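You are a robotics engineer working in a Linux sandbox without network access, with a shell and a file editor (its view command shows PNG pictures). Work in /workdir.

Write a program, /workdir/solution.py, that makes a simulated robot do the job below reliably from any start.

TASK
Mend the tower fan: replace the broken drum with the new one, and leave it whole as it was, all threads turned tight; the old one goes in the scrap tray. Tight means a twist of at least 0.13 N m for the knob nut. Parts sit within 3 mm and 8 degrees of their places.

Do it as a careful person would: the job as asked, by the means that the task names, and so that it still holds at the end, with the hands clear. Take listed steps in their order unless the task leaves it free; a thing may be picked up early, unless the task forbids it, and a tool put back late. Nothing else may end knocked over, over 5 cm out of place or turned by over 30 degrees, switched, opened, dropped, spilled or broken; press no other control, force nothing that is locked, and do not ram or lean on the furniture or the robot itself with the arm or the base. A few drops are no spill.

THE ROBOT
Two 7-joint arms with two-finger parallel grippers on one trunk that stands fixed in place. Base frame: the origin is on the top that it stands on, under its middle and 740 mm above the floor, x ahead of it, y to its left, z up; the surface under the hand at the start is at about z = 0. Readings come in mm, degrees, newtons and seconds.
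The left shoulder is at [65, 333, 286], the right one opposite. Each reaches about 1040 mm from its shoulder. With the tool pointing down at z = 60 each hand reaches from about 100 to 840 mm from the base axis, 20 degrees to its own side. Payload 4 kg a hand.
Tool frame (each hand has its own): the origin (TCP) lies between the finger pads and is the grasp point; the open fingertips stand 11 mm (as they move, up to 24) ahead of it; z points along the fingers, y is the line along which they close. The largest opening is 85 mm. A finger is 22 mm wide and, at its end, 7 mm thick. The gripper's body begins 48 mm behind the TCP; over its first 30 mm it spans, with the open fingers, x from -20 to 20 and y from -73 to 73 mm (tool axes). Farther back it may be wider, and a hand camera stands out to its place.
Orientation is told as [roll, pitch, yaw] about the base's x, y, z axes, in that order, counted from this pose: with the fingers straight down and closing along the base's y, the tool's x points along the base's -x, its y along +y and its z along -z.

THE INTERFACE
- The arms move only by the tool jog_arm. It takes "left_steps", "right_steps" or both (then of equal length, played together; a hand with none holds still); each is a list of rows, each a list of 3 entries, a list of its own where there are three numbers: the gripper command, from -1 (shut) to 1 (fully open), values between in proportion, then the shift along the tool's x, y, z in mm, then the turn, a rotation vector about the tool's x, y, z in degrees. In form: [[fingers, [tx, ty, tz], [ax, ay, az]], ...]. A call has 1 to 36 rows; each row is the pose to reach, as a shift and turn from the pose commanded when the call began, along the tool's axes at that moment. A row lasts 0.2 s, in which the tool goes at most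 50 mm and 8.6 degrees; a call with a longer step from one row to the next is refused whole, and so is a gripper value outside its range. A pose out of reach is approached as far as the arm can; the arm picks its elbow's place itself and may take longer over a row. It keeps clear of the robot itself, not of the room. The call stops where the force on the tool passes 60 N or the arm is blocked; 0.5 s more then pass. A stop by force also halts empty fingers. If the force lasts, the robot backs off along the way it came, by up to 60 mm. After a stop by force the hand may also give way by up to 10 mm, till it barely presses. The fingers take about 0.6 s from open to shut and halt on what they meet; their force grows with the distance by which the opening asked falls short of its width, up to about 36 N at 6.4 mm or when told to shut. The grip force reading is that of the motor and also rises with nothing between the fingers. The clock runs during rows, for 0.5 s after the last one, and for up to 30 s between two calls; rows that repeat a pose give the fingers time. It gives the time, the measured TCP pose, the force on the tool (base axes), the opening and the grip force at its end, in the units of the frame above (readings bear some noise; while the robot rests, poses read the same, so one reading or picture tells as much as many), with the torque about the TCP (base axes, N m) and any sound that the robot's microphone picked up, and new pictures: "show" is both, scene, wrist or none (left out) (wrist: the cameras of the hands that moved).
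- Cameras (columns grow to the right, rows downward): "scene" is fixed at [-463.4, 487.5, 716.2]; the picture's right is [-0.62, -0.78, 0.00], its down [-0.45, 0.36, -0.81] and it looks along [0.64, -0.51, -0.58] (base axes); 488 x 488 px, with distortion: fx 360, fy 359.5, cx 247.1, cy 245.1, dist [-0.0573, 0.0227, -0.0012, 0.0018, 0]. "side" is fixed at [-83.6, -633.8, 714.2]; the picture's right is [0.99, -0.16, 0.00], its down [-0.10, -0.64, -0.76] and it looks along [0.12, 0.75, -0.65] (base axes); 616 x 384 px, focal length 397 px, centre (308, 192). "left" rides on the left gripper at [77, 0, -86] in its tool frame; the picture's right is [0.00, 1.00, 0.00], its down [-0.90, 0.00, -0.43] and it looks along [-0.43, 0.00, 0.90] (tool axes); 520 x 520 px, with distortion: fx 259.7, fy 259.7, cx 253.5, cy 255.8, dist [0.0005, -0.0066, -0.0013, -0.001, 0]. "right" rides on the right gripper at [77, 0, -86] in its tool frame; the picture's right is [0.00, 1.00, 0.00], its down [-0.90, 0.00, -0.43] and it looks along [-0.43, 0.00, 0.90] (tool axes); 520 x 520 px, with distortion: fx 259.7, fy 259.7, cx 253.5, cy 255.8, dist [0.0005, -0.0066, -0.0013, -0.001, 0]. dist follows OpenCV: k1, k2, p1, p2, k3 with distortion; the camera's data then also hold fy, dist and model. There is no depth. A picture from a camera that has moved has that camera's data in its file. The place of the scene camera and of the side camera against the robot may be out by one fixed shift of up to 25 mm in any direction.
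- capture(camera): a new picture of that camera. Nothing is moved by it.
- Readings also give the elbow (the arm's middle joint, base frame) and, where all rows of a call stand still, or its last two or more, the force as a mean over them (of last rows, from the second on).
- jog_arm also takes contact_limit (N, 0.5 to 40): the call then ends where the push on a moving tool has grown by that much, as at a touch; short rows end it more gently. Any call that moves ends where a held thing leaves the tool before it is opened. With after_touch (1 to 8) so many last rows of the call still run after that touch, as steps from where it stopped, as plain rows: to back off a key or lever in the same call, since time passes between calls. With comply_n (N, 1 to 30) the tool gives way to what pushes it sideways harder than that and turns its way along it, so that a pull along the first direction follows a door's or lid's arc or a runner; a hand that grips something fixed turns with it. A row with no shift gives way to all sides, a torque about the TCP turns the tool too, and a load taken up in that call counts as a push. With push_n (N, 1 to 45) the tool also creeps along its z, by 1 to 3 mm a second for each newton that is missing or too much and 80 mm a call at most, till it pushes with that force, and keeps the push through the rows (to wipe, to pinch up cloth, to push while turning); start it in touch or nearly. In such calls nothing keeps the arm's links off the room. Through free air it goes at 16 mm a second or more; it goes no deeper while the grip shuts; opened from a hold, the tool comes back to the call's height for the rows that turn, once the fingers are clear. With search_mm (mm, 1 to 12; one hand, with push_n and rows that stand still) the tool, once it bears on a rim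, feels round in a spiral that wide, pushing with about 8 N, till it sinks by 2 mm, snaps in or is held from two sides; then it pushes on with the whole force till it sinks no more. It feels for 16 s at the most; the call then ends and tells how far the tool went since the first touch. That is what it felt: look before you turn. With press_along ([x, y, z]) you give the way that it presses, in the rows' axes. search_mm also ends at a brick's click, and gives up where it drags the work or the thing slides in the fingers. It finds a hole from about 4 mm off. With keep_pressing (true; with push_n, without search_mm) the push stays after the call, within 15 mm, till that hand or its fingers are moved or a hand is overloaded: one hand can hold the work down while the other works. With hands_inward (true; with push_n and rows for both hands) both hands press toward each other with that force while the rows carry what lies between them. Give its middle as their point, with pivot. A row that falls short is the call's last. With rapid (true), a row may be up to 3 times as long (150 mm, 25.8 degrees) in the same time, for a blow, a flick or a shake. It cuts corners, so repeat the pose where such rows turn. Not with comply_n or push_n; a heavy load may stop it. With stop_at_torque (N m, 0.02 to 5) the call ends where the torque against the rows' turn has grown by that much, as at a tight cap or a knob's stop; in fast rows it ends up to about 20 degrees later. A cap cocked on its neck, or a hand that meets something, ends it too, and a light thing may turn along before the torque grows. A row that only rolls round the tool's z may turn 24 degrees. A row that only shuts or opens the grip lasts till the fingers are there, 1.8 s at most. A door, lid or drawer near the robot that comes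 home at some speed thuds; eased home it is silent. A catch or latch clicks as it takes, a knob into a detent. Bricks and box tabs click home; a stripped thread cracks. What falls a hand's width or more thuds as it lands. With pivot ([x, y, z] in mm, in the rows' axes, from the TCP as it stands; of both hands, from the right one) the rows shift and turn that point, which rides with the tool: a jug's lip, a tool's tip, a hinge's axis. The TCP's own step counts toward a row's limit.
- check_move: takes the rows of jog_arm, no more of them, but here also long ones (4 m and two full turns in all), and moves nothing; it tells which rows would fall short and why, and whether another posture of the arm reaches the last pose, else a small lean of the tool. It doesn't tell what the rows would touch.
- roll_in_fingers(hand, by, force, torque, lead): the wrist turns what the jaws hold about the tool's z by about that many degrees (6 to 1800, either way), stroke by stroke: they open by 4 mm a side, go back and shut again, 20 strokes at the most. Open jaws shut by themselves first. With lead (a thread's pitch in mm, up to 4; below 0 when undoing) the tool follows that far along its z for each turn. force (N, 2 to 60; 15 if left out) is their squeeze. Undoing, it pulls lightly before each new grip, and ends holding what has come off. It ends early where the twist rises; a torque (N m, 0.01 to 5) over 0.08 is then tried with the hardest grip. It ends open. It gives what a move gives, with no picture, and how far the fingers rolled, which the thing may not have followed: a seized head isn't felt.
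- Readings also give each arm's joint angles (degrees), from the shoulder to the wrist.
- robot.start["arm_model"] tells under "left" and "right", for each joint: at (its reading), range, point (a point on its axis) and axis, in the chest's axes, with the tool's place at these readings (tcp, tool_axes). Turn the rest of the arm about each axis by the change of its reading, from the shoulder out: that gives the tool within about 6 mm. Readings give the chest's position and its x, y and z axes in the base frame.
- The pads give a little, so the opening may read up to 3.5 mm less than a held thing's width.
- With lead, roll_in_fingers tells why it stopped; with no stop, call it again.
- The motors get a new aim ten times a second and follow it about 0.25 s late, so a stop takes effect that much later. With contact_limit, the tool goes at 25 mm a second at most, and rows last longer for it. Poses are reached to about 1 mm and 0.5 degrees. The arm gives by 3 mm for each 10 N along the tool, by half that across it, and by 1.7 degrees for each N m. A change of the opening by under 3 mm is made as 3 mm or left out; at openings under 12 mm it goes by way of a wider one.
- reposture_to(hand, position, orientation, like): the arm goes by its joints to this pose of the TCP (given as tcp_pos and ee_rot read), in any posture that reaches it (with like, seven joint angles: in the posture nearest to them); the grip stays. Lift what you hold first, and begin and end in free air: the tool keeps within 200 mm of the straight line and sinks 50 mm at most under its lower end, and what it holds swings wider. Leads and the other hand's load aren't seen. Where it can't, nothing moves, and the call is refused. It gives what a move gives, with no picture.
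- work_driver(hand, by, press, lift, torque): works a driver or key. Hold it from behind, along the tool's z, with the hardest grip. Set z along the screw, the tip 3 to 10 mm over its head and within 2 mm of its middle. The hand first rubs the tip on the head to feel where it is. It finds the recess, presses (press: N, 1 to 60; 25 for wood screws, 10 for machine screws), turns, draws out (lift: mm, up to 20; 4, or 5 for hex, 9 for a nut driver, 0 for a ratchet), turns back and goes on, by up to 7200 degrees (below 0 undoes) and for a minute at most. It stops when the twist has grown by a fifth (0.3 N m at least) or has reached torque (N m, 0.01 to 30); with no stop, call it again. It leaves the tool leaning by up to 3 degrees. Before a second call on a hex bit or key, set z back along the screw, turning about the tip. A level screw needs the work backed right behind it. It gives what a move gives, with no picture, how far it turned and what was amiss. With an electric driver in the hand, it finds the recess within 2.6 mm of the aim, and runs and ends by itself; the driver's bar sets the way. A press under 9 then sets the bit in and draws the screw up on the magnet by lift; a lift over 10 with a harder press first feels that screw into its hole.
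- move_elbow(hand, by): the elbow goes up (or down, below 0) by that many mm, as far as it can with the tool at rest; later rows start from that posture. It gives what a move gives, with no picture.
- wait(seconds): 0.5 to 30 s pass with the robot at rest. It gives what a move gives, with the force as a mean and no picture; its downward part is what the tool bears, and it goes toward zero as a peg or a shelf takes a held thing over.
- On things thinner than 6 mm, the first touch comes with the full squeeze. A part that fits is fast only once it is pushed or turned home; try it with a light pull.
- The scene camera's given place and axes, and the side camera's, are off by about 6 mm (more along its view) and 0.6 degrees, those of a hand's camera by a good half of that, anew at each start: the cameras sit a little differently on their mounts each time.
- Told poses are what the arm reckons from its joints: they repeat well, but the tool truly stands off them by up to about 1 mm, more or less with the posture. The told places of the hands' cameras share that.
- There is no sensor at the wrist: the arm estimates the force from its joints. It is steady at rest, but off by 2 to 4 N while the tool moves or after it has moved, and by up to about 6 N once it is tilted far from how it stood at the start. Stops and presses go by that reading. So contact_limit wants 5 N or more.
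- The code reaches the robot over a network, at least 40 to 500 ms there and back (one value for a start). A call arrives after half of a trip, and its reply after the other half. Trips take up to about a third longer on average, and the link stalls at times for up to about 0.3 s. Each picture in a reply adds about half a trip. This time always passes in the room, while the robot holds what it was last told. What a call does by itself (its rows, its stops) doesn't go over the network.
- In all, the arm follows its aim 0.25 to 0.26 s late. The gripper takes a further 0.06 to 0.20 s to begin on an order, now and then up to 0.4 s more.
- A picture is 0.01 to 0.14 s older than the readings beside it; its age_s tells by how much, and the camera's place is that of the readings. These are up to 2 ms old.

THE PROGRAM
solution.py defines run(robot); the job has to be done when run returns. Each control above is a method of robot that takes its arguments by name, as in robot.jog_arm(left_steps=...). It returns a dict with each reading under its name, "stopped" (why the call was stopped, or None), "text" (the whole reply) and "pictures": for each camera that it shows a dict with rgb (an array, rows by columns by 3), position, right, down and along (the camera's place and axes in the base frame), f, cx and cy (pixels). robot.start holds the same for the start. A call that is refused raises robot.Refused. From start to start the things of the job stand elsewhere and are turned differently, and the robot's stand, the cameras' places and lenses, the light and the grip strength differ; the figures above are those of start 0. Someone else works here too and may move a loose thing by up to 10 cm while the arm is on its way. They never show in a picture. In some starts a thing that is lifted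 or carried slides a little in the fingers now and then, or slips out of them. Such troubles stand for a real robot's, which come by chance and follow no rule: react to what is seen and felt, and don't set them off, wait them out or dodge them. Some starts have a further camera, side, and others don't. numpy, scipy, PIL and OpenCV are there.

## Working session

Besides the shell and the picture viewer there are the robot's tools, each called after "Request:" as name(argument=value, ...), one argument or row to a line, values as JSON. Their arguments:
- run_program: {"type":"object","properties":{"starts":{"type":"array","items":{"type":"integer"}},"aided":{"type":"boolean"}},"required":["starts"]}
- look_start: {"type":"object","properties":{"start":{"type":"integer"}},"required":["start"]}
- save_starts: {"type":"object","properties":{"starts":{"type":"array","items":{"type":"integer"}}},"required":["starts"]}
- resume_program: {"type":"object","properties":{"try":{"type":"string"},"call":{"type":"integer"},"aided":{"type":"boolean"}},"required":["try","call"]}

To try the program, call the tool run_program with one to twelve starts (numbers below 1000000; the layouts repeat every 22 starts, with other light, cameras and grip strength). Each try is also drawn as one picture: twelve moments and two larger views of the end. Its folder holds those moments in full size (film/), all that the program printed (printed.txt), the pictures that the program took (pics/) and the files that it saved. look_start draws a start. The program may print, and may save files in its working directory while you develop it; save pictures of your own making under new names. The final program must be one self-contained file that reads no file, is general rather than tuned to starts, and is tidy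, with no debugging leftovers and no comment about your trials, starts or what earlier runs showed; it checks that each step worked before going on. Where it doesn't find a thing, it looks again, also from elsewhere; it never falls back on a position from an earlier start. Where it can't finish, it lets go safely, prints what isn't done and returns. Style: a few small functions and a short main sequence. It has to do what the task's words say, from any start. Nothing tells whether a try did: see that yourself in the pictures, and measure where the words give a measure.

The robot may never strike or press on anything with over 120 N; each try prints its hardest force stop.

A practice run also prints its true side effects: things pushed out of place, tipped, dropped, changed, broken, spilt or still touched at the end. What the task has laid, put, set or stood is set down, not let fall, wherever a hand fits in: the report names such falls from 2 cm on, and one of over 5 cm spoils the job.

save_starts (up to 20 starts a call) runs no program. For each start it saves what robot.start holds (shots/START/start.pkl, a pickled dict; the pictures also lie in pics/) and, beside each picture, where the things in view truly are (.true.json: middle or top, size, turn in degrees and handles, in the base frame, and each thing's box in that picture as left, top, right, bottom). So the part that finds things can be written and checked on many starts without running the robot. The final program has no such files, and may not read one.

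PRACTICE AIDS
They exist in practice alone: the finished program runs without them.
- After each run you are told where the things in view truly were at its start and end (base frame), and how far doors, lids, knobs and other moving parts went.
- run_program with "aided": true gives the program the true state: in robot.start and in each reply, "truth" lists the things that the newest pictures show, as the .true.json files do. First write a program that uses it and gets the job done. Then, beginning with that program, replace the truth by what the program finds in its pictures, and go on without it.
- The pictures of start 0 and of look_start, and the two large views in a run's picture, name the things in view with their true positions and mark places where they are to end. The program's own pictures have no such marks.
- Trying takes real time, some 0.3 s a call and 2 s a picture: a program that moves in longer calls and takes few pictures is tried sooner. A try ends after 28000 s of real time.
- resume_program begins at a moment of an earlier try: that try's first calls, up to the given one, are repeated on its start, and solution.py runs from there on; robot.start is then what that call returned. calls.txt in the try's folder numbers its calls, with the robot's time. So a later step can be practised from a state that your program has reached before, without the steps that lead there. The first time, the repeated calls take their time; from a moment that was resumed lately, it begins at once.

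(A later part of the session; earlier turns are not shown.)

```bash
cd /workdir && sed -n 1,330p dev/src/c_job.py
```

```text
# ---------------------------------------------------------------- the job

BACK = frame((0, 0, -HOVER))


class Job:
    def __init__(self, robot):
        self.fan = Thing("fan", "white", [(2, 0), (8, 6), (8, 16), (6, 20), (2, 22)], box=(40, 40))
        self.tray = Thing("scrap tray", "red", [(9, 25), (8, 28)], box=(66, 51))
        self.old = Thing("broken drum", "brown", [(20.8, 0), (20.8, 90)], bore=3.4, seat=31, grip=85)
        self.new = Thing("new drum", "blue", [(20.8, 0), (20.8, 90)], bore=3.4, seat=31, grip=85)
        self.sleeve = Thing("sleeve", "white", [(29, 0), (29, 106)], bore=25, seat=22, grip=98)
        self.plate = Thing("top plate", "teal", [(24.8, 0), (28.9, 4), (28.9, 12), (27, 14)],
                           bore=3.4, seat=124, grip=25)
        self.knob = Thing("knob nut", "dark", [(15.6, 0), (15.6, 15.5), (14.2, 17)], seat=KNOB_SEAT, grip=27.5)
        self.stack = [self.old, self.sleeve, self.plate, self.knob]     # what is on the fan, from below
        self.room = Room(robot, [self.tray, self.new, self.fan, *self.stack])
        self.undone = 0         # by how much the knob nut is turned back from tight
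        self.worker = None      # the arm that works at the fan
        self.stroke = None      # the headings between which it can roll there
        self.station = None     # where the fan stood when those two were chosen

    # ---- finding things

    def place_stack(self):
        """Note where the parts on the fan are."""
        self.knob.seat = KNOB_SEAT + np.clip(self.undone, 0, THREAD) / 360
        for part in [] if self.fan.lost else self.stack:
            part.pose, part.lost = self.fan.pose @ frame((0, 0, part.seat)), False

    def likeness(self, thing, view, poses, play=0.25):
        """How much the view looks as if the thing stood at each pose; the fan counts with its top."""
        tops = [part for part in self.stack if part.seat > 100 and thing is self.fan]
        scores = [view.match(p, poses @ frame((0, 0, p.seat)), play) for p in tops]
        return np.mean(scores + [view.match(thing, poses, play)], 0)

    def scan(self, thing, view, near, stance):
        """The pose round about a point at which the view looks most like the thing."""
        span = 1 if thing.round and stance[2, 2] > 0.5 else 180
        for reach, step, turn, play in ((140, 7, 30, 0.25), (28, 4, 6, thing.play)):
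            poses = frame(lattice((*near[:2], 0), reach, step)[:, None], np.arange(0, span, turn)).reshape(-1, 4, 4)
            best = poses[self.likeness(thing, view, poses @ stance, play).argmax()]
            near = best[:3, 3]
        return best @ stance

    def weigh(self, thing, view, guess):
        """Fit the thing from a guess; gives how well the view bears that out, and the pose."""
        pose, share = view.locate(thing, guess, (8, 8, 0), 0 if thing.round and guess[2, 2] > 0.5 else 6)
        return (share > 0.42) * share * self.likeness(thing, view, pose[None], thing.play)[0], pose

    def sight(self, thing, view, near):
        """Seek a thing in a view, where it was and then round about; note its pose if it is there."""
        score, pose = (0, None) if thing.lost else self.weigh(thing, view, thing.pose)
        if score < SEEN:
            guesses = [self.scan(thing, view, near, stance) for stance in thing.stances]
            score, pose = max((self.weigh(thing, view, guess) for guess in guesses), key=lambda fitted: fitted[0])
        thing.lost = score < SEEN
        if not thing.lost:
            thing.put(pose)
            self.place_stack()
        return not thing.lost

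    def expect(self, thing, view, within=18):
        """See that a thing is still where it was; a part on the fan, by way of the fan."""
        thing = self.fan if thing in self.stack else thing
        before = carried(thing.pose, thing.points)
        seen = self.sight(thing, view, thing.pose[:3, 3])
        if not seen or norm(carried(thing.pose, thing.points) - before, axis=1).max() > within:
            raise Trouble(f"the {thing.name} isn't where it was")

    def look_over(self, point):
        """Take a picture of a point from high up, with the hand that does it best."""
        poses = np.concatenate([tool(point, HEADINGS, pitch) @ frame((x, 0, -back))
                                for pitch, x, back in ((0, 0, 320), (0, 90, 320), (0, -90, 320), (25, -60, 350))])
        arms = self.room.arms
        costs = np.array([self.room.cost(arm, poses, arm.width) + arm.effort(poses) + 5 * bool(arm.held) for arm in arms])
        which, best = np.unravel_index(costs.argmin(), costs.shape)
        if costs.min() < BLOCKED:
            self.room.go(arms[which], poses[best])
        return self.room.look(arms[which].name)

    def fell_on_fan(self, part):
        """Whether a part that was lost over the fan sits on it again."""
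        view = self.look_over(self.fan.pose[:3, 3])
        self.expect(self.fan, view)
        seat = self.fan.pose @ frame((0, 0, part.seat))
        pose, share = view.locate(part, seat, (2, 2, 2))
        if share > 0.35 and norm(pose[:3, 3] - seat[:3, 3]) < 8:
            self.stack.append(part)
            self.place_stack()
        return part in self.stack

    def find(self, thing, views):
        """Search the bench for a thing: likely places first, then those not yet looked at."""
        if thing.seat and thing.pose is not None and apart(thing.pose, self.fan.pose) < 30 and self.fell_on_fan(thing):
            return
        room, places = self.room, frame(lattice((100, 0, 0), 760, 12))
        posts = room.posts()[:6]
        free = (norm(places[:, None, :2, 3] - posts[:, :2], axis=2) - posts[:, 2]).min(1) > thing.radius / 2
        places = places[free & (room.bench.room[room.bench.index(places[:, :3, 3])] > 30)]
        likely = np.max([self.likeness(thing, view, places) for view in views], 0)
        far = apart(places, frame((200, 0, 0))) / 3000 if thing.pose is None else apart(places, thing.pose) / 500
        unseen = np.ones(len(places))
        for _ in range(8):
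            guess = places[(np.maximum(likely, 0.3) / (1 + 3 * far) * unseen).argmax()]
            view = self.look_over(guess[:3, 3])
            if self.sight(thing, view, guess[:3, 3]):
                return
            unseen = np.minimum(unseen, apart(places, guess) / 250)
            likely = np.maximum(likely, self.likeness(thing, view, places))
        raise Trouble(f"the {thing.name} is not to be found")

    # ---- choosing hands, grasps and places

    def lift(self, part, place):
        """How far a part has to go straight up from a place to be clear."""
        return ROD_TOP + 20 - part.seat if self.host(place) is self.fan else 50

    def host(self, place):
        """The fan or the tray, if the place is on or in it."""
        for thing, reach in ((self.fan, (10, 10)), (self.tray, (66, 51))):
            if (abs((inv(thing.pose) @ place)[..., :2, 3]) < reach).all():
                return thing
        return None

    def site_cost(self, arm, part, places, grasps):
        """The cost of taking or leaving a part at each place with each grasp."""
        host, at = self.host(places), places[:, None] @ grasps
        skip = [part, host] + (self.stack if host is self.fan else [])
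        stages = np.stack([at, at @ BACK, raised(at, self.lift(part, places))])
        return self.room.cost(arm, stages, min(2 * part.radius + 24, 85), skip).max(0)

    def on_fan(self, part):
        return (self.fan.pose @ frame((0, 0, part.seat)))[None], np.zeros(1)

    def in_tray(self, part):
        points = np.array([(x, y, 4) for x in (-24, 0, 24) for y in (-12, 0, 12)])
        return self.tray.pose @ frame(points), norm(points[:, :2], axis=1) / 25

    def on_bench(self, part):
        """Bare spots, with a cost for being far from the fan or in the way of other things."""
        bench, points = self.room.bench, lattice((100, 0, 0), 760, 25)
        posts = self.room.posts([part])
        space = (norm(points[:, None, :2] - posts[:, :2], axis=2) - posts[:, 2]).min(1)
        space = np.minimum(space, depth_in(bench.bare)[bench.index(points)]) - part.radius
        points, space = points[space > 15], space[space > 15]
        cost = norm(points - self.fan.pose[:3, 3], axis=1) / 300 + 3 * shortfall(space, 45)
        if part.tall:
            for thing in (self.fan, self.tray, self.new):
                if thing is not part:
                    cost += 12 * shortfall(apart(frame(points), thing.pose), 170)
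        best = np.argsort(cost)[:150]
        if not len(best):
            raise Trouble(f"there is no room for the {part.name}")
        return frame(points[best]), cost[best]

    def ways(self, part, at_fan):
        """The hands and grasps that come into question, with a cost for the slant."""
        pitches = (45, -45, 60, -60, 75, 90) if part.lies() else (0, 25, 45, -25) if part.tall else (0, 12, -12, 25, -25)
        for arm in [self.worker] if at_fan else self.room.arms:
            for pitch in (0,) if at_fan else pitches:
                yield arm, part.grasps(pitch), abs(pitch) / (25 if part.tall else 8)

    def plan(self, part, goal):
        """The cost, hand and grasp of the best way to bring the part to the goal in one go."""
        places, extra = goal(part)
        to_fan, options = goal == self.on_fan, []
        for arm, grasps, slant in self.ways(part, to_fan or part in self.stack):
            take = self.site_cost(arm, part, part.pose[None], grasps)[0] + arm.effort(part.pose @ grasps)
            take += BLOCKED * (abs((part.pose @ grasps)[:, 2, 1]) > 0.05)       # the fingers close level
            if take.min() < BLOCKED:
                keyed = to_fan and part in (self.sleeve, self.plate)
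                leave = self.site_cost(arm, part, places, grasps if keyed else grasps[::3]) + extra[:, None]
                total = take + slant + (leave[0] if keyed else leave.min())
                options.append((total.min(), arm, grasps[total.argmin()]))
        return min(options, key=lambda option: option[0], default=(np.inf, None, None))

    def relay(self, part, goal):
        """Spots on the bench from which some hand can bring the part on to the goal."""
        places, extra = goal(part)
        spots, cost = self.on_bench(part)
        last = [((self.site_cost(arm, part, places, grasps) + extra[:, None]).min() + slant, arm, grasps)
                for arm, grasps, slant in self.ways(part, goal == self.on_fan)]
        leave, arm, grasps = min(last, key=lambda option: option[0])
        cost = cost + leave + self.site_cost(arm, part, spots, grasps[::3]).min(1)
        return lambda _: (spots, cost)

    def choose_worker(self):
        """Choose the arm that stands best at the fan, and the longest stroke that it has there."""
        options, headings = [], np.arange(-155, 156, 5)
        for arm in self.room.arms:
            azimuth = bearing(self.fan.pose[:3, 3] - arm.shoulder)
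            points = self.fan.pose[:3, 3] + np.outer((165, 175, 118, 270), (0, 0, 1))
            costs = self.room.cost(arm, tool(points[:, None], azimuth + headings), 56, [self.fan, *self.stack])
            sweep = costs[:2].max(0)
            options += [(sweep[a:b + 1].max() + costs[:, a:b + 1].max(0).min() + 200 / (b - a), arm, azimuth + headings[[a, b]])
                        for a in range(len(headings)) for b in range(a + 12, len(headings), 6)]
        cost, self.worker, self.stroke = min(options, key=lambda option: option[0])
        if cost >= BLOCKED:
            raise Trouble("no hand can work at the fan")
        self.station = self.fan.pose

    def calibrate(self):
        """Find where the worker's camera truly sits, by rolling it round over the fan."""
        arm, views = self.worker, []
        azimuth = bearing(self.fan.pose[:3, 3] - arm.shoulder)
        for heading, z in ((145, 280), (50, 220), (-50, 280), (-145, 220)):
            headings, heights = np.meshgrid(np.arange(-155, 156, 10), np.arange(205, 300, 15))
            poses = tool(self.fan.pose[:3, 3] + heights[..., None] * (0, 0, 1), azimuth + headings)
            cost = self.room.cost(arm, poses, arm.width) + abs(headings - heading) / 30 + abs(heights - z) / 100
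            self.room.go(arm, poses.reshape(-1, 4, 4)[cost.argmin()])
            views.append(self.room.look(arm.name))
            self.expect(self.fan, views[-1])
        things = [self.fan] + [part for part in self.stack[-2:] if part is not self.sleeve][:1]
        slack = (4, 4, 4, 0.4, 0.4, 0.4), (8, 8, 0, 0, 0, 6), (8, 8, 0, 0, 0, 0)
        arm.mount, poses, _ = fit(views, things, [t.pose for t in things], slack[:len(things) + 1])
        self.fan.pose = poses[0]
        self.place_stack()

    # ---- taking and leaving

    def approach(self, arm, part, grasp):
        """Bring the open fingers round the part, looking at it on the way."""
        arm.opening = min(2 * part.radius + 24, 85)
        target = part.pose @ grasp
        self.room.go(arm, target @ BACK, [target])
        self.expect(part, self.room.look(arm.name))
        target[:3, 3] = (part.pose @ grasp)[:3, 3]
        arm.line(target @ frame((0, 0, -45)))
        if arm.line(target @ frame((0, 0, -4)), 5, contact_limit=8):
            arm.line(target @ BACK)
            arm.dead_ends.append(target)
            raise Trouble(f"the fingers meet something at the {part.name}")
        arm.settle(target, 0.7)
        pose, share = self.room.look(arm.name).locate(part, part.pose, (3, 3, 4))
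        if share < 0.35 or apart(pose, part.pose) > 6:
            arm.line(target @ BACK)
            raise Trouble(f"the {part.name} isn't between the fingers")

    def close_on(self, arm, part):
        arm.grip(0)
        if abs(arm.width + 1 - 2 * part.radius) > 4:
            self.let_go(arm, part)
            raise Trouble(f"the fingers missed the {part.name}")

    def let_go(self, arm, part):
        arm.held = None
        arm.grip(2 * part.radius + 24)
        arm.line(arm.pose @ BACK)

    def hold(self, arm, part):
        """Note the gripped part as held, and see how it sits between the fingers."""
        pose, share = self.room.look(arm.name).locate(part, part.pose, (3, 3, 4 * part.tall))
        pose = pose if share > 0.25 else part.pose
        arm.bias = pose[2, 3] - part.pose[2, 3]
        arm.held, arm.in_hand = part, inv(arm.pose) @ raised(pose, -arm.bias)
        if part in self.stack:
            self.stack.remove(part)

    def watch_slide(self, arm):
        """See how far the held part has slid down between the fingers; gives the view."""
        view = self.room.look(arm.name)
        before = raised(arm.pose @ arm.in_hand, arm.bias)
        pose, share = view.locate(arm.held, before, (0, 0, 5))
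        if share > 0.25 and pose[2, 3] < before[2, 3]:
            arm.in_hand = inv(arm.pose) @ raised(pose, -arm.bias)
        return view

    def hold_over(self, arm, goal):
        """Carry the held part to just over the best place of the goal; gives that place."""
        part = arm.held
        places, extra = goal(part)
        keyed = goal == self.on_fan and part in (self.sleeve, self.plate)
        turns = frame(yaw=np.zeros(1) if keyed else HEADINGS)
        grasps = turns @ inv(arm.in_hand)
        cost = self.site_cost(arm, part, places, grasps) + extra[:, None] + arm.effort(places[:, None] @ grasps)
        i, j = np.unravel_index(cost.argmin(), cost.shape)
        if cost.min() >= BLOCKED:
            raise Trouble(f"the hand can't set the {part.name} down there")
        target, host = places[i] @ grasps[j], self.host(places[i])
        self.room.go(arm, raised(target, self.lift(part, places[i])), [target])
        view = self.watch_slide(arm)
        if host:
            self.expect(host, view)
            places, _ = goal(part)
        return places[i] @ turns[j]

    def lower(self, arm, place):
        """Lower the held part until it bears on something; gives its height over the place."""
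        arm.line(raised(arm.pose, -6 - arm.height_over(place)), 5, contact_limit=7)
        if abs(arm.height_over(place)) > HOME:
            self.watch_slide(arm)
        return arm.height_over(place)

    def set_down(self, arm, place):
        """Lower the held part until it stands."""
        target = place @ inv(arm.in_hand)
        arm.line(raised(target, 35))
        if self.lower(arm, place) > 3 and self.lower(arm, place) > 6:
            arm.line(raised(target, 60))
            self.room.bench.bare[self.room.bench.index(lattice(place[:3, 3], 60, 5))] = False
            raise Trouble(f"something is under the {arm.held.name}")

    def regrip(self, arm, part, turn):
        """Open the fingers round a part on the fan, roll them by the turn and grip it again."""
        arm.line(raised(arm.pose, 1))
        arm.grip(2 * part.radius + 14)
        arm.roll(turn)
        arm.settle(tool(part.pose[:3, 3] + (0, 0, part.grip), bearing(arm.pose[:3, 1]) + 90), 1.2)
        self.close_on(arm, part)

    def find_key(self, arm, place):
        """Turn the sleeve under a light push, a little one way and then all round the other, till it drops."""
        skip = [self.fan, self.sleeve, *self.stack]
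        arm.roll(min(self.room.free_roll(arm, skip)[1], 12), 2, push_n=6, stop_at_torque=0.25)
        for _ in range(14):
            if arm.height_over(place) < HOME:
                break
            ahead, behind = self.room.free_roll(arm, skip)
            if ahead <= -10:
                arm.roll(max(ahead, -50), 2, push_n=6, stop_at_torque=0.25)
            else:
                self.sleeve.pose, arm.held = raised(place, arm.height_over(place)), None
                self.regrip(arm, self.sleeve, behind)
                self.hold(arm, self.sleeve)

    def fit_on(self, arm, place):
        """Lower the held part over the rod on to its seat; the knob, on to the start of its thread."""
```

```bash
cd /workdir && sed -n 331,800p dev/src/c_job.py
```

```text
        part, target = arm.held, place @ inv(arm.in_hand)
        tip = ROD_TOP - part.seat
        arm.line(raised(target, tip + 6))
        arm.settle(raised(target, tip + 2.5))
        height = self.lower(arm, place)
        for _ in range(3):
            if height < HOME:
                break
            if part is self.sleeve and height < 8:
                self.find_key(arm, place)
            else:
                arm.jog([arm.row()] * 2, push_n=8, search_mm=3)
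            height = self.lower(arm, place)
        if not -4 < height < HOME:
            arm.line(raised(arm.pose, tip + 20 - height), 15)
            raise Trouble(f"the {part.name} doesn't go home")

    def leave(self, arm, goal):
        """Bring the held part to the goal and see that it is there."""
        part = arm.held
        place = self.hold_over(arm, goal)
        if goal == self.on_fan:
            self.fit_on(arm, place)
            self.stack.append(part)
        else:
            self.set_down(arm, place)
        part.pose, arm.held = place, None
        if part is not self.knob or goal != self.on_fan:
            self.let_go(arm, part)
            self.expect(part, self.room.look(arm.name))

    def bring(self, part, goal):
        """Bring a part to the goal, by way of a spot on the bench where one grasp can't do it."""
        for _ in range(4):
            stage = self.on_bench if part.lies() else goal
            cost, arm, grasp = self.plan(part, stage)
            if cost > 6 and stage != self.on_bench:
                stop = self.relay(part, goal)
                first = self.plan(part, stop)
                if first[0] + 2 < cost:
                    (cost, arm, grasp), stage = first, stop
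            if cost >= BLOCKED:
                break
            self.approach(arm, part, grasp)
            self.close_on(arm, part)
            self.hold(arm, part)
            arm.line(raised(arm.pose, self.lift(part, part.pose)), 15)
            self.leave(arm, stage)
            if stage == goal:
                return
        raise Trouble(f"no hand can bring the {part.name} to its place")

    # ---- the knob nut

    def heading(self):
        """The worker's heading, counted as its stroke is."""
        return self.stroke.mean() + wrap(bearing(self.worker.pose[:3, 1]) + 90 - self.stroke.mean())

    def take_knob(self, heading):
        grasp = tool((0, 0, self.knob.grip), heading - bearing(self.knob.pose[:3, 0]))
        self.approach(self.worker, self.knob, grasp)
        self.close_on(self.worker, self.knob)

    def turn_knob(self, angle, **options):
        """Turn the gripped knob by up to the angle; near its seat slowly, and pressing the fan down."""
        before = self.heading()
        if self.undone < SNUG:
            stopped = self.worker.roll(np.clip(angle, -160, 160), 6, push_n=FIRM, **options)
        else:
            stopped = self.worker.roll(max(angle, 40 - self.undone), push_n=9, **options)
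        self.undone += self.heading() - before
        self.place_stack()
        return stopped

    def comes_off(self):
        """Lift the gripped knob; if the fan comes along, let it down again."""
        arm = self.worker
        self.hold(arm, self.knob)
        arm.line(raised(arm.pose, self.lift(self.knob, self.knob.pose)), 5)
        view, rise = self.watch_slide(arm), arm.height_over(self.knob.pose)
        stays, follows = (view.locate(self.plate, raised(self.plate.pose, z), (1.5, 1.5, 1))[1] for z in (0, rise))
        if stays > follows + 0.05:
            self.undone = THREAD
            return True
        arm.line(raised(arm.pose, -rise), 3)
        arm.held = None
        self.stack.append(self.knob)
        return False

    def unscrew(self):
        """Undo the knob nut and lay it aside."""
        if self.knob not in self.stack:
            return self.bring(self.knob, self.on_bench)
        arm, (low, high) = self.worker, self.stroke
        self.take_knob(low)
        arm.jog([arm.row()] * 3, push_n=FIRM)
        while self.undone < 2 * THREAD:
            self.turn_knob(high - low)
            if self.undone > THREAD + 200 and self.comes_off():
                return self.leave(arm, self.on_bench)
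            self.regrip(arm, self.knob, low - self.heading())
        self.undone = 0
        raise Trouble("the knob nut doesn't come off")

    def holds(self):
        """Whether the gripped knob stands up to a firm twist."""
        twists = []
        for _ in range(4):
            self.worker.roll(-4, push_n=FIRM)
            self.undone -= 4
            twists.append(self.worker.torque[2])
        return np.mean(twists) > TIGHT

    def screw_on(self):
        """Set the knob nut on its thread and run it down until it is tight."""
        arm, (low, high) = self.worker, self.stroke
        if self.knob in self.stack:
            self.take_knob(high)
        else:
            self.bring(self.knob, self.on_fan)
        stopped = None
        while self.undone > -THREAD / 2:
            if stopped or self.undone < SNUG or not low + 30 < self.heading() < high + 10:
                self.regrip(arm, self.knob, high - self.heading())
            stopped = self.turn_knob(low - self.heading(), stop_at_torque=0.3)
            if stopped and self.heading() > low + 10 and self.holds():
                self.let_go(arm, self.knob)
                if self.undone < 540:
                    return self.expect(self.fan, self.room.look(arm.name), 50)
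                self.unscrew()
                break
        raise Trouble("the knob nut doesn't tighten")

    # ---- the steps as a whole

    def scrap(self):
        """See that the broken drum is in the tray, and bring it there if it isn't."""
        if self.old not in self.stack:
            view = self.look_over(self.old.pose[:3, 3])
            self.expect(self.old, view)
            if self.host(self.old.pose) is self.tray:
                return self.expect(self.tray, view)
        self.bring(self.old, self.in_tray)

    def take_stock(self, views=None):
        """Find what is lost, set down what is held, and get a hand ready for the fan."""
        room = self.room
        for thing in room.things:
            if thing.lost and thing not in self.stack:
                views = views or [room.look(name) for name in room.cameras]
                self.find(thing, views)
        for arm in room.arms:
            if arm.held:
                self.leave(arm, self.on_bench)
        if self.station is None or apart(self.station, self.fan.pose) > 15:
            self.choose_worker()
        if self.worker.mount is None:
            self.calibrate()

    def begin(self):
        for arm in self.room.arms:
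            self.room.get_ready(arm)
        self.take_stock(self.room.first_views)

    def back_off(self):
        """Open fingers that carry nothing, and raise hands that are low."""
        for arm in self.room.arms:
            if not arm.held and not arm.opening:
                arm.grip(arm.width + 24)
            if arm.pose[2, 3] < 195:
                arm.line(raised(arm.pose, min(200 - arm.pose[2, 3], 100)), 20)

    def persist(self, step, *arguments):
        """Do a step; after trouble, put things straight and do it again."""
        for attempt in range(ATTEMPTS):
            try:
                if attempt:
                    self.back_off()
                    self.take_stock()
                return step(*arguments)
            except (Trouble, self.room.robot.Refused) as trouble:
                print("Trouble:", trouble)
        raise Trouble("it keeps going wrong")

    def withdraw(self):
        """Leave both hands empty and clear of the work."""
        self.back_off()
        for arm in self.room.arms:
            if arm.held:
                self.lower(arm, frame())
                self.let_go(arm, arm.held)
            if arm.pose[2, 3] < 300:
                self.room.stand_by(arm)


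def run(robot):
    job = Job(robot)
    steps = [("find the fan, the new drum and the tray", job.begin),
             ("take off the knob nut", job.unscrew),
             ("take off the top plate", job.bring, job.plate, job.on_bench),
             ("take off the sleeve", job.bring, job.sleeve, job.on_bench),
             ("scrap the broken drum", job.scrap),
             ("put on the new drum", job.bring, job.new, job.on_fan),
             ("put back the sleeve", job.bring, job.sleeve, job.on_fan),
             ("put back the top plate", job.bring, job.plate, job.on_fan),
             ("screw the knob nut tight", job.screw_on),
             ("check the scrap tray", job.scrap)]
    try:
        while steps:
            job.persist(*steps[0][1:])
            steps.pop(0)
    except Trouble:
        print("Not done:", ", ".join(step[0] for step in steps))
    try:
        job.withdraw()
    except (Trouble, robot.Refused) as trouble:
        print("The hands may not be clear:", trouble)
```

```bash
cd /workdir && cat dev/build.sh dev/x_drop.py dev/wrap.py dev/fk dev/lg; ls dev; ls
```

```text
#!/bin/bash
# build.sh [final] [extra.py]
cd /workdir; cat dev/src/a_see.py dev/src/b_move.py dev/src/c_job.py > dev/sol.py
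if [ "$1" == final ]; then cp dev/sol.py solution.py; else
{ cat dev/sol.py; [ -n "$1" ] && cat $1; echo; echo "_STEPS='find get_ready stand_by approach hold_over find_key set_down fit_on bring unscrew screw_on relay take_stock scrap withdraw fell_on_fan'.split()"; cat dev/wrap.py; } > solution.py; fi
python3 -m py_compile solution.py && wc -l dev/sol.py


# practice only: let go of the new drum mid-carry, several times
_jog = Arm.jog; _D = {"armed": False}
def _dropjog(self, rows, **o):
    if _D["armed"] and self.held and not o and len(rows) > 3 and norm(rows[-1][1][:2]) > 60:
        _D["armed"] = False; k = _D["rng"].integers(1, len(rows) - 1); part = self.held; self.held = None
        rows = rows[:k] + [[(2 * part.radius + 5) / 42.5 - 1, r[1], r[2]] for r in rows[k:k + 2]]
        _D["at"] = (self.aim @ nudge(np.r_[rows[k][1], rows[k][2]]) @ self.in_hand)[:3, 3].round()
        _jog(self, rows); self.held = part; rows = [self.row()]
    return _jog(self, rows, **o)
Arm.jog = _dropjog
def run(robot):
    job = Job(robot); _D["rng"] = rng = np.random.default_rng(int(job.room.arms[1].pose[0, 3] * 10) % 1000); part = job.new
    for arm in job.room.arms: job.room.get_ready(arm)
    job.choose_worker = lambda: None; job.station = frame(); job.worker = job.room.arms[0]; job.calibrate = lambda: None
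    job.persist(job.take_stock, job.room.first_views)
    def far(p):
        s, c = job.on_bench(p); return s, c + 20 * (apart(s, p.pose) < 150)
    def carry():
        if part.lies(): return
        cost, arm, grasp = job.plan(part, job.on_bench); job.approach(arm, part, grasp); job.close_on(arm, part); job.hold(arm, part)
        arm.line(raised(arm.pose, rng.choice((50, 140))), 15); _D["armed"] = True
        try: job.leave(arm, far)
        except Trouble:
            robot.wait(seconds=3); job.back_off(); job.find(part, [job.room.look(n) for n in job.room.cameras])
            t = _T["truth"]["drum"]; print("drop", _D["at"], "->", t["centre"], "tilt", t["tilt"], "est", carried(part.pose, part.points).mean(0).round())
    try:
        for _ in range(4):
            job.persist(carry)
            if part.lies():
                print("plan %.1f" % job.plan(part, job.on_bench)[0]); job.bring(part, job.on_bench); print("stood up")
    except Trouble as e: print("gave up", e)


# ======== development wrapper (not part of the final program) ========
import time as _time, json as _json, traceback as _tb, pickle as _pk
_LOG=open('log.txt','w'); _T={'t':0,'n':0,'truth':{},'cpu':0}
_NAMES={'fan':'tower fan foot','scrap tray':'scrap tray','broken drum':'broken drum','new drum':'drum','sleeve':'louvre sleeve','top plate':'top plate','knob nut':'knob nut'}
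def _log(*a): print('%6.1f #%d'%(_T['t'],_T['n']),*a,file=_LOG,flush=True)
def _r(v,n=1): return np.round(np.asarray(v,float),n).tolist()
def _p(P): return None if P is None else '%s y%.1f t%.1f'%(_r(P[:3,3]),bearing(P[:3,0]),np.degrees(np.arccos(min(1,abs(P[2,2])))))
def _tr(t):
    x=_T['truth'].get(_NAMES[t.name])
    return '' if not x else 'TRUE %s z%s y%s t%s'%(x['centre'][:2],x['foot_top_z'][0],x['yaw'],x['tilt'])
class _Proxy:
    def __init__(s,r): s._r=r; s.start=r.start; s.Refused=r.Refused; _T['truth'].update({t['name']:t for t in r.start.get('truth',[]) if 'centre' in t})
    def __getattr__(s,n):
        f=getattr(s._r,n)
        def g(**k):
            r=f(**k); _T['n']+=1; _T['t']=r.get('time',_T['t'])
            if n=='capture':
                _T['truth'].update({t['name']:t for t in r.get('truth',[]) if 'centre' in t}); _log('   capture',k['camera'])
                if 'truth' in r: _json.dump(r['truth'],open('truth_%03d.json'%_T['n'],'w'))
            elif n=='check_move':
                if 'short' in r['text']: _log('   CHECK',r['text'][:260])
            else:
                h=k.get('hand') or ('left' if 'left_steps' in k else 'right'); rows=k.get(h+'_steps',[])
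                ex=[l for l in r['text'].split('\n') if not l.startswith(('left_','right_','time','chest','left joints','right joints','stopped'))]
                _log('  ',n[:4],h[0],len(rows),{a:b for a,b in k.items() if a[-5:]!='steps' and a not in('show','hand')} or '',(_r(rows[-1][1]),_r(rows[-1][2],0)) if rows else '','->',r[h+'_tcp_pos'],r[h+'_ee_rot'],'F',r[h+'_force'],'Tz',r[h+'_wrist_torque'][2],'w',r[h+'_width'],'q',np.round(r[h+'_joint angles']).astype(int).tolist(),'STOP '+r['stopped'][:110] if r['stopped'] else '',ex or '')
            return r
        return g
def _wrap(cls,name,after=None):
    f=getattr(cls,name)
    def g(s,*a,**k):
        if not after: _log('>',name,*[getattr(x,'name',getattr(x,'__name__','')) for x in a])
        t=_time.process_time()
        try: r=f(s,*a,**k)
        except Trouble as e: (getattr(e,'seen',0) or _log('! TROUBLE in',name,e)); e.seen=1; raise
        if after: _log('=',name,after(s,a,r),'cpu %.1f'%(_time.process_time()-t))
        return r
    setattr(cls,name,g)
_fit=fit
def fit(views,things,poses,*a,**k):
    r=_fit(views,things,poses,*a,**k); _log('   fit',[(t.name,_p(p),round(float(c),2)) for t,p,c in zip(things,*r[1:])],'' if views[0].exact else 'dz%.1f'%r[0][2,3]); return r
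for _n in _STEPS: 
    for _c in(Job,Room):
        if hasattr(_c,_n): _wrap(_c,_n)
_wrap(Job,'sight',lambda s,a,r:'%s %s %s %s'%(a[0].name,bool(r),_p(a[0].pose),_tr(a[0])))
_wrap(Job,'holds',lambda s,a,r:'%s undone %.0f'%(r,s.undone))
_wrap(Job,'comes_off',lambda s,a,r:'%s undone %.0f'%(r,s.undone))
_wrap(Job,'lower',lambda s,a,r:'%s %.1f'%(a[0].held.name,r))
for _m in('hold','watch_slide'): _wrap(Job,_m,lambda s,a,r:'%s %s inhand %s %s'%(a[0].held.name,_p(a[0].pose@a[0].in_hand),_p(a[0].in_hand),_tr(a[0].held)))
_wrap(Job,'plan',lambda s,a,r:'%s cost %.1f %s %s'%(a[0].name,r[0],r[1] and r[1].name,_p(r[2])))
_wrap(Job,'choose_worker',lambda s,a,r:'%s %s'%(s.worker.name,_r(s.stroke)))
_wrap(Job,'calibrate',lambda s,a,r:'%s %s %s %s'%(_r(s.worker.mount[:3,3]),_r(Rotation.from_matrix(s.worker.mount[:3,:3]).as_rotvec(degrees=True),2),_p(s.fan.pose),_tr(s.fan)))
_wrap(Room,'route',lambda s,a,r:'%s %d rows to %s cost %s z %s'%(a[0].name,len(r),_r(a[0].polar(a[1]),0),_r(s.cost(a[0],r[::-3][::-1],a[0].width,en_route=True)),np.round(r[::-3,2,3][::-1]).astype(int).tolist()))
_run=run
def run(robot):
    t=_time.time()
    try: _run(_Proxy(robot))
    except Exception: _log(_tb.format_exc()); print(_tb.format_exc()[-300:])
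    _log('END real %.0f cpu %.0f'%(_time.time()-t,_time.process_time()))
#!/bin/bash
export MALLOC_MMAP_THRESHOLD_=2000000000 MALLOC_TRIM_THRESHOLD_=2000000000 OPENBLAS_NUM_THREADS=1; exec python3 /workdir/dev/fake.py "$@"
#!/bin/bash
# lg RUN START [n] : compact tail of log
f=/workdir/runs/$1_start$2/log.txt
sed -e 's/ q \[[^]]*\]//' -e 's/\.0\([],]\)/\1/g' -e 's/, /,/g' -e 's/ cpu [0-9.]*//' -e 's/  */ /g' -e 's/; the commanded pose is now.*//' $f | grep -v "capture" | if [ -n "$4" ]; then awk -v a=$3 -v b=$4 '{n=substr($2,2)+0; if(n>=a&&n<=b)print}'; else tail -${3:-20}; fi | cut -c1-${W:-210}
build.sh
caps.py
colstat.py
ds.py
e1.py
e10.py
e2.py
e20.py
e3.py
e4.py
e5.py
e6.py
e7.py
e8.py
e9.py
events.py
fake.py
fk
geo.py
ih.py
lg
lib0.py
mont.py
ov.py
ov2.py
sol.py
src
src_017
src_018b
t1.py
t10.py
t11.py
t12.py
t13.py
t14.py
t2.py
t3.py
t4.py
t5.py
t6.py
t7.py
t8.py
t9.py
tl.py
vm.py
wrap.py
x1.py
x_drop.py
__pycache__
dev
fake
pics
runs
shots
solution.py
start0
tab.py
```

```bash
cd /workdir && cat dev/fake.py; cat dev/ds.py | head -40; nproc; free -g | head -2
```

```text
# offline kinematic stand-in for the robot: python3 dev/fake.py [-m] starts...   (uses solution.py = dev build)
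import sys,os,time,io,contextlib; sys.path.insert(0,'/workdir/dev'); import geo

SRC=open(os.environ.get('SOL','/workdir/solution.py')).read()
def one(s,events=()):
    d=f'/workdir/fake/{s}'; os.makedirs(d,exist_ok=True); os.chdir(d)
    G={}; exec(compile(SRC,'solution.py','exec'),G); np=G['np']; cv2=G['cv2']; cv2.setNumThreads(1)
    frame,tool,nudge,inv,norm,carried,bearing,wrap,Rot=[G[k] for k in 'frame tool nudge inv norm carried bearing wrap Rotation'.split()]
    class Refused(Exception): pass
    class F:
        def __init__(f):
            f.Refused=Refused; f.start=geo.load(s%22); T=geo.truth(s%22); f.t=0; f.rng=np.random.default_rng(s); f.n=0
            j=G['Job'](f); f.j=j; f.arms={a.name:a for a in j.room.arms}
            for a in f.arms.values(): a.aim=a.pose.copy(); a.got=None; a.q7=a.joints[6]
            P=lambda n:frame((*T[n]['centre'][:2],0),T[n]['yaw']-90)
            j.fan.pose=P('tower fan foot'); j.new.pose=P('drum'); j.tray.pose=P('scrap tray')@frame(yaw=90)
            f.stack=[j.old,j.sleeve,j.plate,j.knob]
            for p in f.stack: p.pose=j.fan.pose@frame((0,0,p.seat))
            for t in j.room.things: t.lost=False
            f.parts=[j.new,*f.stack]; f.turns=0; f.fan0=j.fan.pose.copy()
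            f.boxes=[(frame((*t['centre'][:2],0),t['yaw']),np.array(t['size'])) for n,t in T.items() if 'leaflet' in n or 'carton' in n]
            pts=j.room.bench.cells[np.any([v.shows('green',v.project(j.room.bench.cells))>.8 for v in j.room.first_views],0)&(j.room.bench.room>0)][:,:2]
            f.rect=cv2.minAreaRect(np.float32(pts)); f.rect=(f.rect[0],(f.rect[1][0]-20,f.rect[1][1]-20),f.rect[2]); f.worst={}
            f.cam=inv(f.arms['left'].pose)@G['View'](f.start['pictures']['left']).camera; f.events=list(events)
        def reply(f,stopped=None):
            r={'stopped':stopped,'text':'','time':f.t}
            for n,a in f.arms.items():
                e=Rot.from_matrix((a.pose@inv(tool((0,0,0),180)))[:3,:3]).as_euler('xyz',degrees=True)
                el,lean,_=a.posture(a.pose)
                r.update({n+'_tcp_pos':a.pose[:3,3].round(1).tolist(),n+'_ee_rot':e.round(1).tolist(),n+'_force':[0,0,0],n+'_wrist_torque':[0,0,.4*(f.turns<=-5)],n+'_width':round(float(a.width),1),n+'_joint angles':[0,lean,0,0,0,0,a.q7],n+'_elbow':el})
            return r
        def note(f,k,v):
            if v<f.worst.get(k,(25,))[0]: f.worst[k]=(round(float(v)),'#%d'%G['_T']['n'])
        def audit(f,a):
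            h=a.polar(a.pose)[3]*(-1 if a.name=='left' else 1); a.q7+=wrap(h-a.q7)
            if abs(a.q7)>185: f.note('q7 '+a.name,185-abs(a.q7))
            el,lean,play=a.posture(a.pose); c,r=a.spheres(a.pose,a.width,el); f.note('play',play+20)
            for P,sz in f.boxes:
                l=carried(inv(P),c)-(0,0,sz[2]/2); q=abs(l)-sz/2
                if sz[2]>200: q[:,1]=abs(l[:,1])-sz[1]/2*np.clip(.5-l[:,2]/sz[2],0,1)
                f.note('leaflet' if sz[2]>200 else 'carton',(norm(np.maximum(q,0),axis=1)-r).min())
            o=f.arms['left' if a.name=='right' else 'right']; f.note('arms',G['gaps'](c,r,*o.spheres(o.pose,o.width,o.posture(o.pose)[0])))
            f.note('edge',min(cv2.pointPolygonTest(cv2.boxPoints(f.rect),(float(x),float(y)),True)-q for (x,y,z),q in zip(c[:-3],r))+50)
            for p in f.parts:
                if p is not a.got and norm(p.pose[:2,3]-a.pose[:2,3])>p.radius*.6+(0 if abs(a.pose[2,2])>.99 else 60) and abs(p.pose[2,2])>.9:
                    l=carried(inv(p.pose),c); f.note('hit',(np.hypot(np.maximum(norm(l[:,:2],axis=1)-p.radius,0),np.maximum(l[:,2]-p.height,0))-r).min()+20)
        def floor(f,p):
            j=f.j
            if norm(p.pose[:2,3]-j.fan.pose[:2,3])<8: return p.seat+(6 if p is j.knob else 5*(p is j.sleeve and abs(bearing((inv(j.fan.pose)@p.pose)[:3,0]))>3.5)) if norm(p.pose[:2,3]-j.fan.pose[:2,3])<2.5 else 148
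            return 4 if (abs((inv(j.tray.pose)@p.pose)[:2,3])<(75,60)).all() else 0
        def move_thing(f,p,d,yaw=0):
            M=frame(d)@frame(p.pose[:3,3])@frame(yaw=yaw)@frame(-p.pose[:3,3])
            for q in [p]+(f.stack if p is f.j.fan else []): q.pose=M@q.pose
        def jog_arm(f,show=None,**k):
            for e in f.events[:]:
                if e(f,k): f.events.remove(e)
            n='left' if 'left_steps' in k else 'right'; a=f.arms[n]; rows=k[n+'_steps']; j=f.j
            if getattr(f,'dropped',0): f.dropped=0; a.aim=a.pose.copy(); return f.reply('the held thing left the tool')
            if not 1<=len(rows)<=36: raise Refused('count')
            S=[np.eye(4)]+[nudge(np.r_[r[1],r[2]]) for r in rows]
            for i in range(len(rows)):
                D=inv(S[i])@S[i+1]; rv=Rot.from_matrix(D[:3,:3]).as_rotvec(degrees=True); dv=np.subtract(rows[i][2],rows[i-1][2] if i else 0)
                if norm(D[:3,3])>50 or norm(dv)>(24 if norm(D[:3,3])<1.2 and norm(rv[:2])<.3 else 8.6) or abs(rows[i][0])>1: raise Refused('row %d steps %s %s %s'%(i+1,D[:3,3].round(1),rv.round(1),dv.round(1)))
            A=a.aim.copy(); stop=None; f.t+=.7+.2*len(rows)
            for r,s_ in zip(rows,S[1:]):
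                before=a.pose; a.pose=A@s_
                if 'push_n' in k: a.pose[2,3]=before[2,3]
                want=(r[0]+1)*42.5
                if a.got and want>a.width+2:
                    p=a.got; a.got=a.held=None
                    if not(p is j.knob and p in f.stack):
                        low=carried(p.pose,p.points)[:,2].min(); f.note('fall',25-(low-f.floor(p))*2); p.pose[2,3]-=low-f.floor(p)
                        if norm(p.pose[:2,3]-j.fan.pose[:2,3])<8: f.stack.append(p)
                if not a.got:
                    a.width=want
                    for p in sorted(f.parts,key=lambda p:p not in f.stack[-1:]):
                        l=(inv(p.pose)@a.pose)[:3,3]
                        if want<2*p.radius and abs((inv(a.pose)@p.pose@(0,0,np.clip(l[2],0,p.height),1))[[0,1]]).max()<12 and -20<l[2]<p.height+18 and norm(l[:2])<35 and p not in f.stack[:-1]:
                            a.got=a.held=p; a.width=2*p.radius-.5; p.pose=frame(-a.pose[:3,1]*(inv(a.pose)@p.pose@(0,0,np.clip(l[2],0,p.height),1))[1])@p.pose; a.in_hand=inv(a.pose)@p.pose; break
                p=a.got
                if p:
                    dy=wrap(bearing(a.pose[:3,1])-bearing(before[:3,1])); new=a.pose@a.in_hand
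                    if p is j.knob and p in f.stack:
                        f.turns=min(f.turns+dy,2200); p.pose=j.fan.pose@frame((0,0,138+min(f.turns/360,6)))
                        if f.turns<-10 and k.get('stop_at_torque'): f.turns=-10; a.pose=before; stop='torque'; break
                        if f.turns>2100 and new[2,3]>148: f.stack.remove(p); p.pose=new
                        elif new[2,3]>148: f.note('fan lifted',148-new[2,3])
                    else:
                        if p in f.stack: f.stack.remove(p)
                        p.pose=new; under=f.floor(p)-carried(new,p.points)[:,2].min()
                        if 'push_n' in k and p is j.sleeve and under<-2:
                            a.pose=frame((0,0,under))@a.pose; p.pose=a.pose@a.in_hand; stop='torque'; break
                        if under>0:
                            a.pose=frame((0,0,under))@a.pose; p.pose=a.pose@a.in_hand
                            if p is j.knob and f.floor(p)==144: f.stack.append(p); f.turns=2150
                            if k.get('contact_limit') and under>1: stop='contact'; break
                            if under>6: f.note('pressed',-under)
                f.audit(a)
            if 'search_mm' in k and a.got and norm(a.got.pose[:2,3]-j.fan.pose[:2,3])<6:
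                a.pose=frame(j.fan.pose[:3,3]+(0,0,a.got.seat+6*(a.got is j.knob))-a.got.pose[:3,3])@a.pose; a.got.pose=a.pose@a.in_hand; f.note('searched',0)
            a.aim=a.pose.copy() if stop else a.pose@frame((0,0,.55*k['push_n'])) if 'push_n' in k else A@S[-1]
            return f.reply(stop)
        def check_move(f,**k):
            n='left' if 'left_steps' in k else 'right'; a=f.arms[n]
            play=a.posture(np.array([a.aim@nudge(np.r_[r[1],r[2]]) for r in k[n+'_steps']]))[2]
            return {'text':'would fall short' if play.min()<-3 else 'ok','stopped':None}
        def move_elbow(f,**k): return f.reply()
        def wait(f,**k): return f.reply()
        def capture(f,camera):
            p=dict(f.start['pictures'][camera]); j=f.j
            if camera in f.arms:
                C=f.arms[camera].pose@f.cam; p.update(position=C[:3,3],right=C[:3,0],down=C[:3,1],along=C[:3,2],dist=np.zeros(5))
            v=G['View'](p); C=v.camera; H,W=p['rgb'].shape[:2]
            u,w=np.meshgrid((np.arange(W)-p['cx'])/p['f'],(np.arange(H)-p['cy'])/p['f']); ray=np.dstack([u,w,u*0+1])@C[:3,:3].T
            X=C[:2,3]+ray[...,:2]*(C[2,3]/np.maximum(-ray[...,2:],1e-3)); (cx,cy),(a,b),t=f.rect; t=np.radians(t); X=(X-(cx,cy))@np.array([[np.cos(t),-np.sin(t)],[np.sin(t),np.cos(t)]])
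            im=np.where((abs(X)<(a/2,b/2)).all(-1)[...,None],(52,96,76),(150,140,130)).astype('u1')
            col={'white':(215,215,210),'red':(200,50,40),'brown':(130,90,40),'blue':(50,110,220),'teal':(45,125,110),'dark':(55,55,58),'x':(170,150,120)}
            items=[(t.pose,t.points,t.colour,t.bore) for t in [j.fan,j.tray,*f.parts]]
            for P,sz in f.boxes: items.append((P,np.array([(x*sz[0]/2,y*sz[1]/2*(1 if z==0 or sz[2]<200 else 0),z*sz[2]) for x in(-1,1) for y in(-1,1) for z in(0,1)]),'x',None))
            for x,y,r,h in [(0,0,51,45),(-20,0,40,104),(60,330,48,250),(60,-330,48,250)]: items.append((frame((x,y,0)),G['lathe']([(r,0),(r,h)]),'x',None))
            def order(it): W_=carried(it[0],it[1]); return (W_[:,2].max()>60,-round(norm(W_[:,:2].mean(0)-C[:2,3])/40),W_[:,2].max())
            for P,pts,c,bore in sorted(items,key=order):
                for q,cc in((pts,col[c]),(bore,tuple(int(x*.5) for x in col[c]))):
                    if q is None: continue
                    if len(q)==8: q=(q[:,None,None]+(q[None]-q[:,None])[:,:,None]*np.linspace(0,1,12)[:,None]).reshape(-1,3)
                    l=carried(inv(C)@P,q); q=q[(l[:,2]>15)&(abs(l[:,:2]).max(1)<1.6*l[:,2])]
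                    if len(q)>2: cv2.fillConvexPoly(im,cv2.convexHull(np.int32(v.project(carried(P,q))*16)),cc,cv2.LINE_8,4)
            p['rgb']=np.clip(im+f.rng.normal(0,2,im.shape),0,255).astype('u1'); cv2.imwrite('%03d.png'%(G['_T']['n']+1),p['rgb'][...,::-1]) if os.environ.get('PICS') else 0
            return {'pictures':{camera:p},'stopped':None,'text':''}
    f=F()
    o=io.StringIO(); t=time.time()
    with contextlib.redirect_stdout(o): G['run'](f)
    j=f.j; ok=f.stack==[j.new,j.sleeve,j.plate,j.knob] and f.turns<=0 and f.floor(j.old)==4 and abs(bearing((inv(j.fan.pose)@j.sleeve.pose)[:3,0]))<6 and not any(a.got for a in f.arms.values())
    log=open('log.txt').read()
    return '%d %s t%.0f cpu%.0f lifts %d %s %s'%(s,'OK' if ok else 'FAIL',f.t,time.time()-t,log.count('= hold '),f.worst,o.getvalue()[-400:].replace('\n',' | '))
def job(s):
    ev=()
    if os.environ.get('EV'): g={}; exec(open('/workdir/dev/events.py').read(),g); ev=g[os.environ['EV']](s)
    return one(s,ev)
if __name__=='__main__':
    from multiprocessing import Pool
    with Pool(2) as P:
        for r in P.imap(job,list(map(int,sys.argv[1:]))): print(r,flush=True)
# dataset of captures from aided dev runs
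import sys,re,ast,json,glob,os,pickle
exec(open('/workdir/dev/sol.py').read()); np.set_printoptions(precision=2,suppress=True,linewidth=200)
NAMES={'fan':'tower fan foot','scrap tray':'scrap tray','broken drum':'broken drum','new drum':'drum','sleeve':'louvre sleeve','top plate':'top plate','knob nut':'knob nut'}
class _R: pass
def things():
    sys.path.insert(0,'/workdir/dev'); import geo
    r=_R(); r.start=geo.load(0); j=Job(r); return j,{t.name:t for t in j.room.things}
def loadpic(f):
    p=json.load(open(f[:-4]+'.json')); p['rgb']=cv2.imread(f)[...,::-1].copy(); return p
def vec(s): return np.array(ast.literal_eval(s[s.index('['):s.index(']')+1]))
def caps(d):
    pics=[f for f in sorted(glob.glob(d+'/pics/*.png'),key=lambda f:int(os.path.basename(f).split('_')[0])) if not os.path.basename(f).startswith('000')]
    out=[]; pose={}; mount={'left':None,'right':None}; w=None; cal={}
    for l in open(d+'/log.txt'):
        m=re.search(r' (jog_|move|wait) ([lr]) .*?-> (\[.*?\]) (\[.*?\])',l)
        if m: pose[m[2]]=nudge(np.r_[vec(m[3]),Rotation.from_euler('xyz',vec(m[4]),degrees=True).as_rotvec(degrees=True)])@tool((0,0,0),180)
        if '= choose_worker' in l: w=l.split('choose_worker ')[1].split()[0]
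        if '= calibrate' in l:
            a=re.findall(r'\[.*?\]',l); mount[w]=nudge(np.r_[vec(a[0]),vec(a[1])]); cal[w]=True
        if '   capture' in l:
            cam=l.split()[-1]; n=int(l.split()[1][1:]); tf=d+'/truth_%03d.json'%n
            out.append(dict(run=d,n=n,cam=cam,file=pics[len(out)],pose=pose.get(cam[0]),mount=mount.get(cam),cal=cam in cal,truth={t['name']:t for t in json.load(open(tf))} if os.path.exists(tf) else {},held=None,sights=[]))
        if '= measure_in_hand' in l:
            out[-1]['held']=l.split('measure_in_hand ')[1].split(' [')[0]; out[-1]['est']=vec(l[l.index('inhand'):])
        if '= sight' in l: out[-1]['sights'].append(re.search(r'sight (.*) (True|False)',l).groups())
    return out
def tpose(c,name):
    t=c['truth'].get(NAMES[name])
    return t and 'centre' in t and frame((*t['centre'][:2],t['foot_top_z'][0]),t['yaw']-90)
def overlay(c,items,box=None,k=3):
    v=View(loadpic(c['file']),c['mount']); im=cv2.resize(v.picture['rgb'][...,::-1],None,fx=k,fy=k,interpolation=cv2.INTER_CUBIC); im=np.uint8(255*(im/255.)**.7)
    for (t,P),col in zip(items,[(0,0,255),(0,255,255),(255,0,255)]):
        for pts in (t.points,t.bore):
            if pts is not None:
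                px=(v.project(carried(P,pts))+.5)*k-.5; cv2.polylines(im,[cv2.convexHull(np.int32(px*16))],True,col,1,cv2.LINE_AA,4)
    px=v.project(carried(items[0][1],items[0][0].points))*k; m=(px.max(0)+px.min(0))/2; h=box or int(np.ptp(px,axis=0).max()*.7)
    im=cv2.resize(cv2.getRectSubPix(im,(2*h,2*h),tuple(map(float,m))),(400,400),interpolation=cv2.INTER_AREA); cv2.putText(im,'%s#%d'%(c['run'][5:],c['n']),(3,14),0,.5,(0,255,255)); return im
def sheet(ims,cols=4,f='pics/m.png'):
    ims=list(ims)
2
               total        used        free      shared  buff/cache   available
Mem:               3           0           3           0           0           3
```

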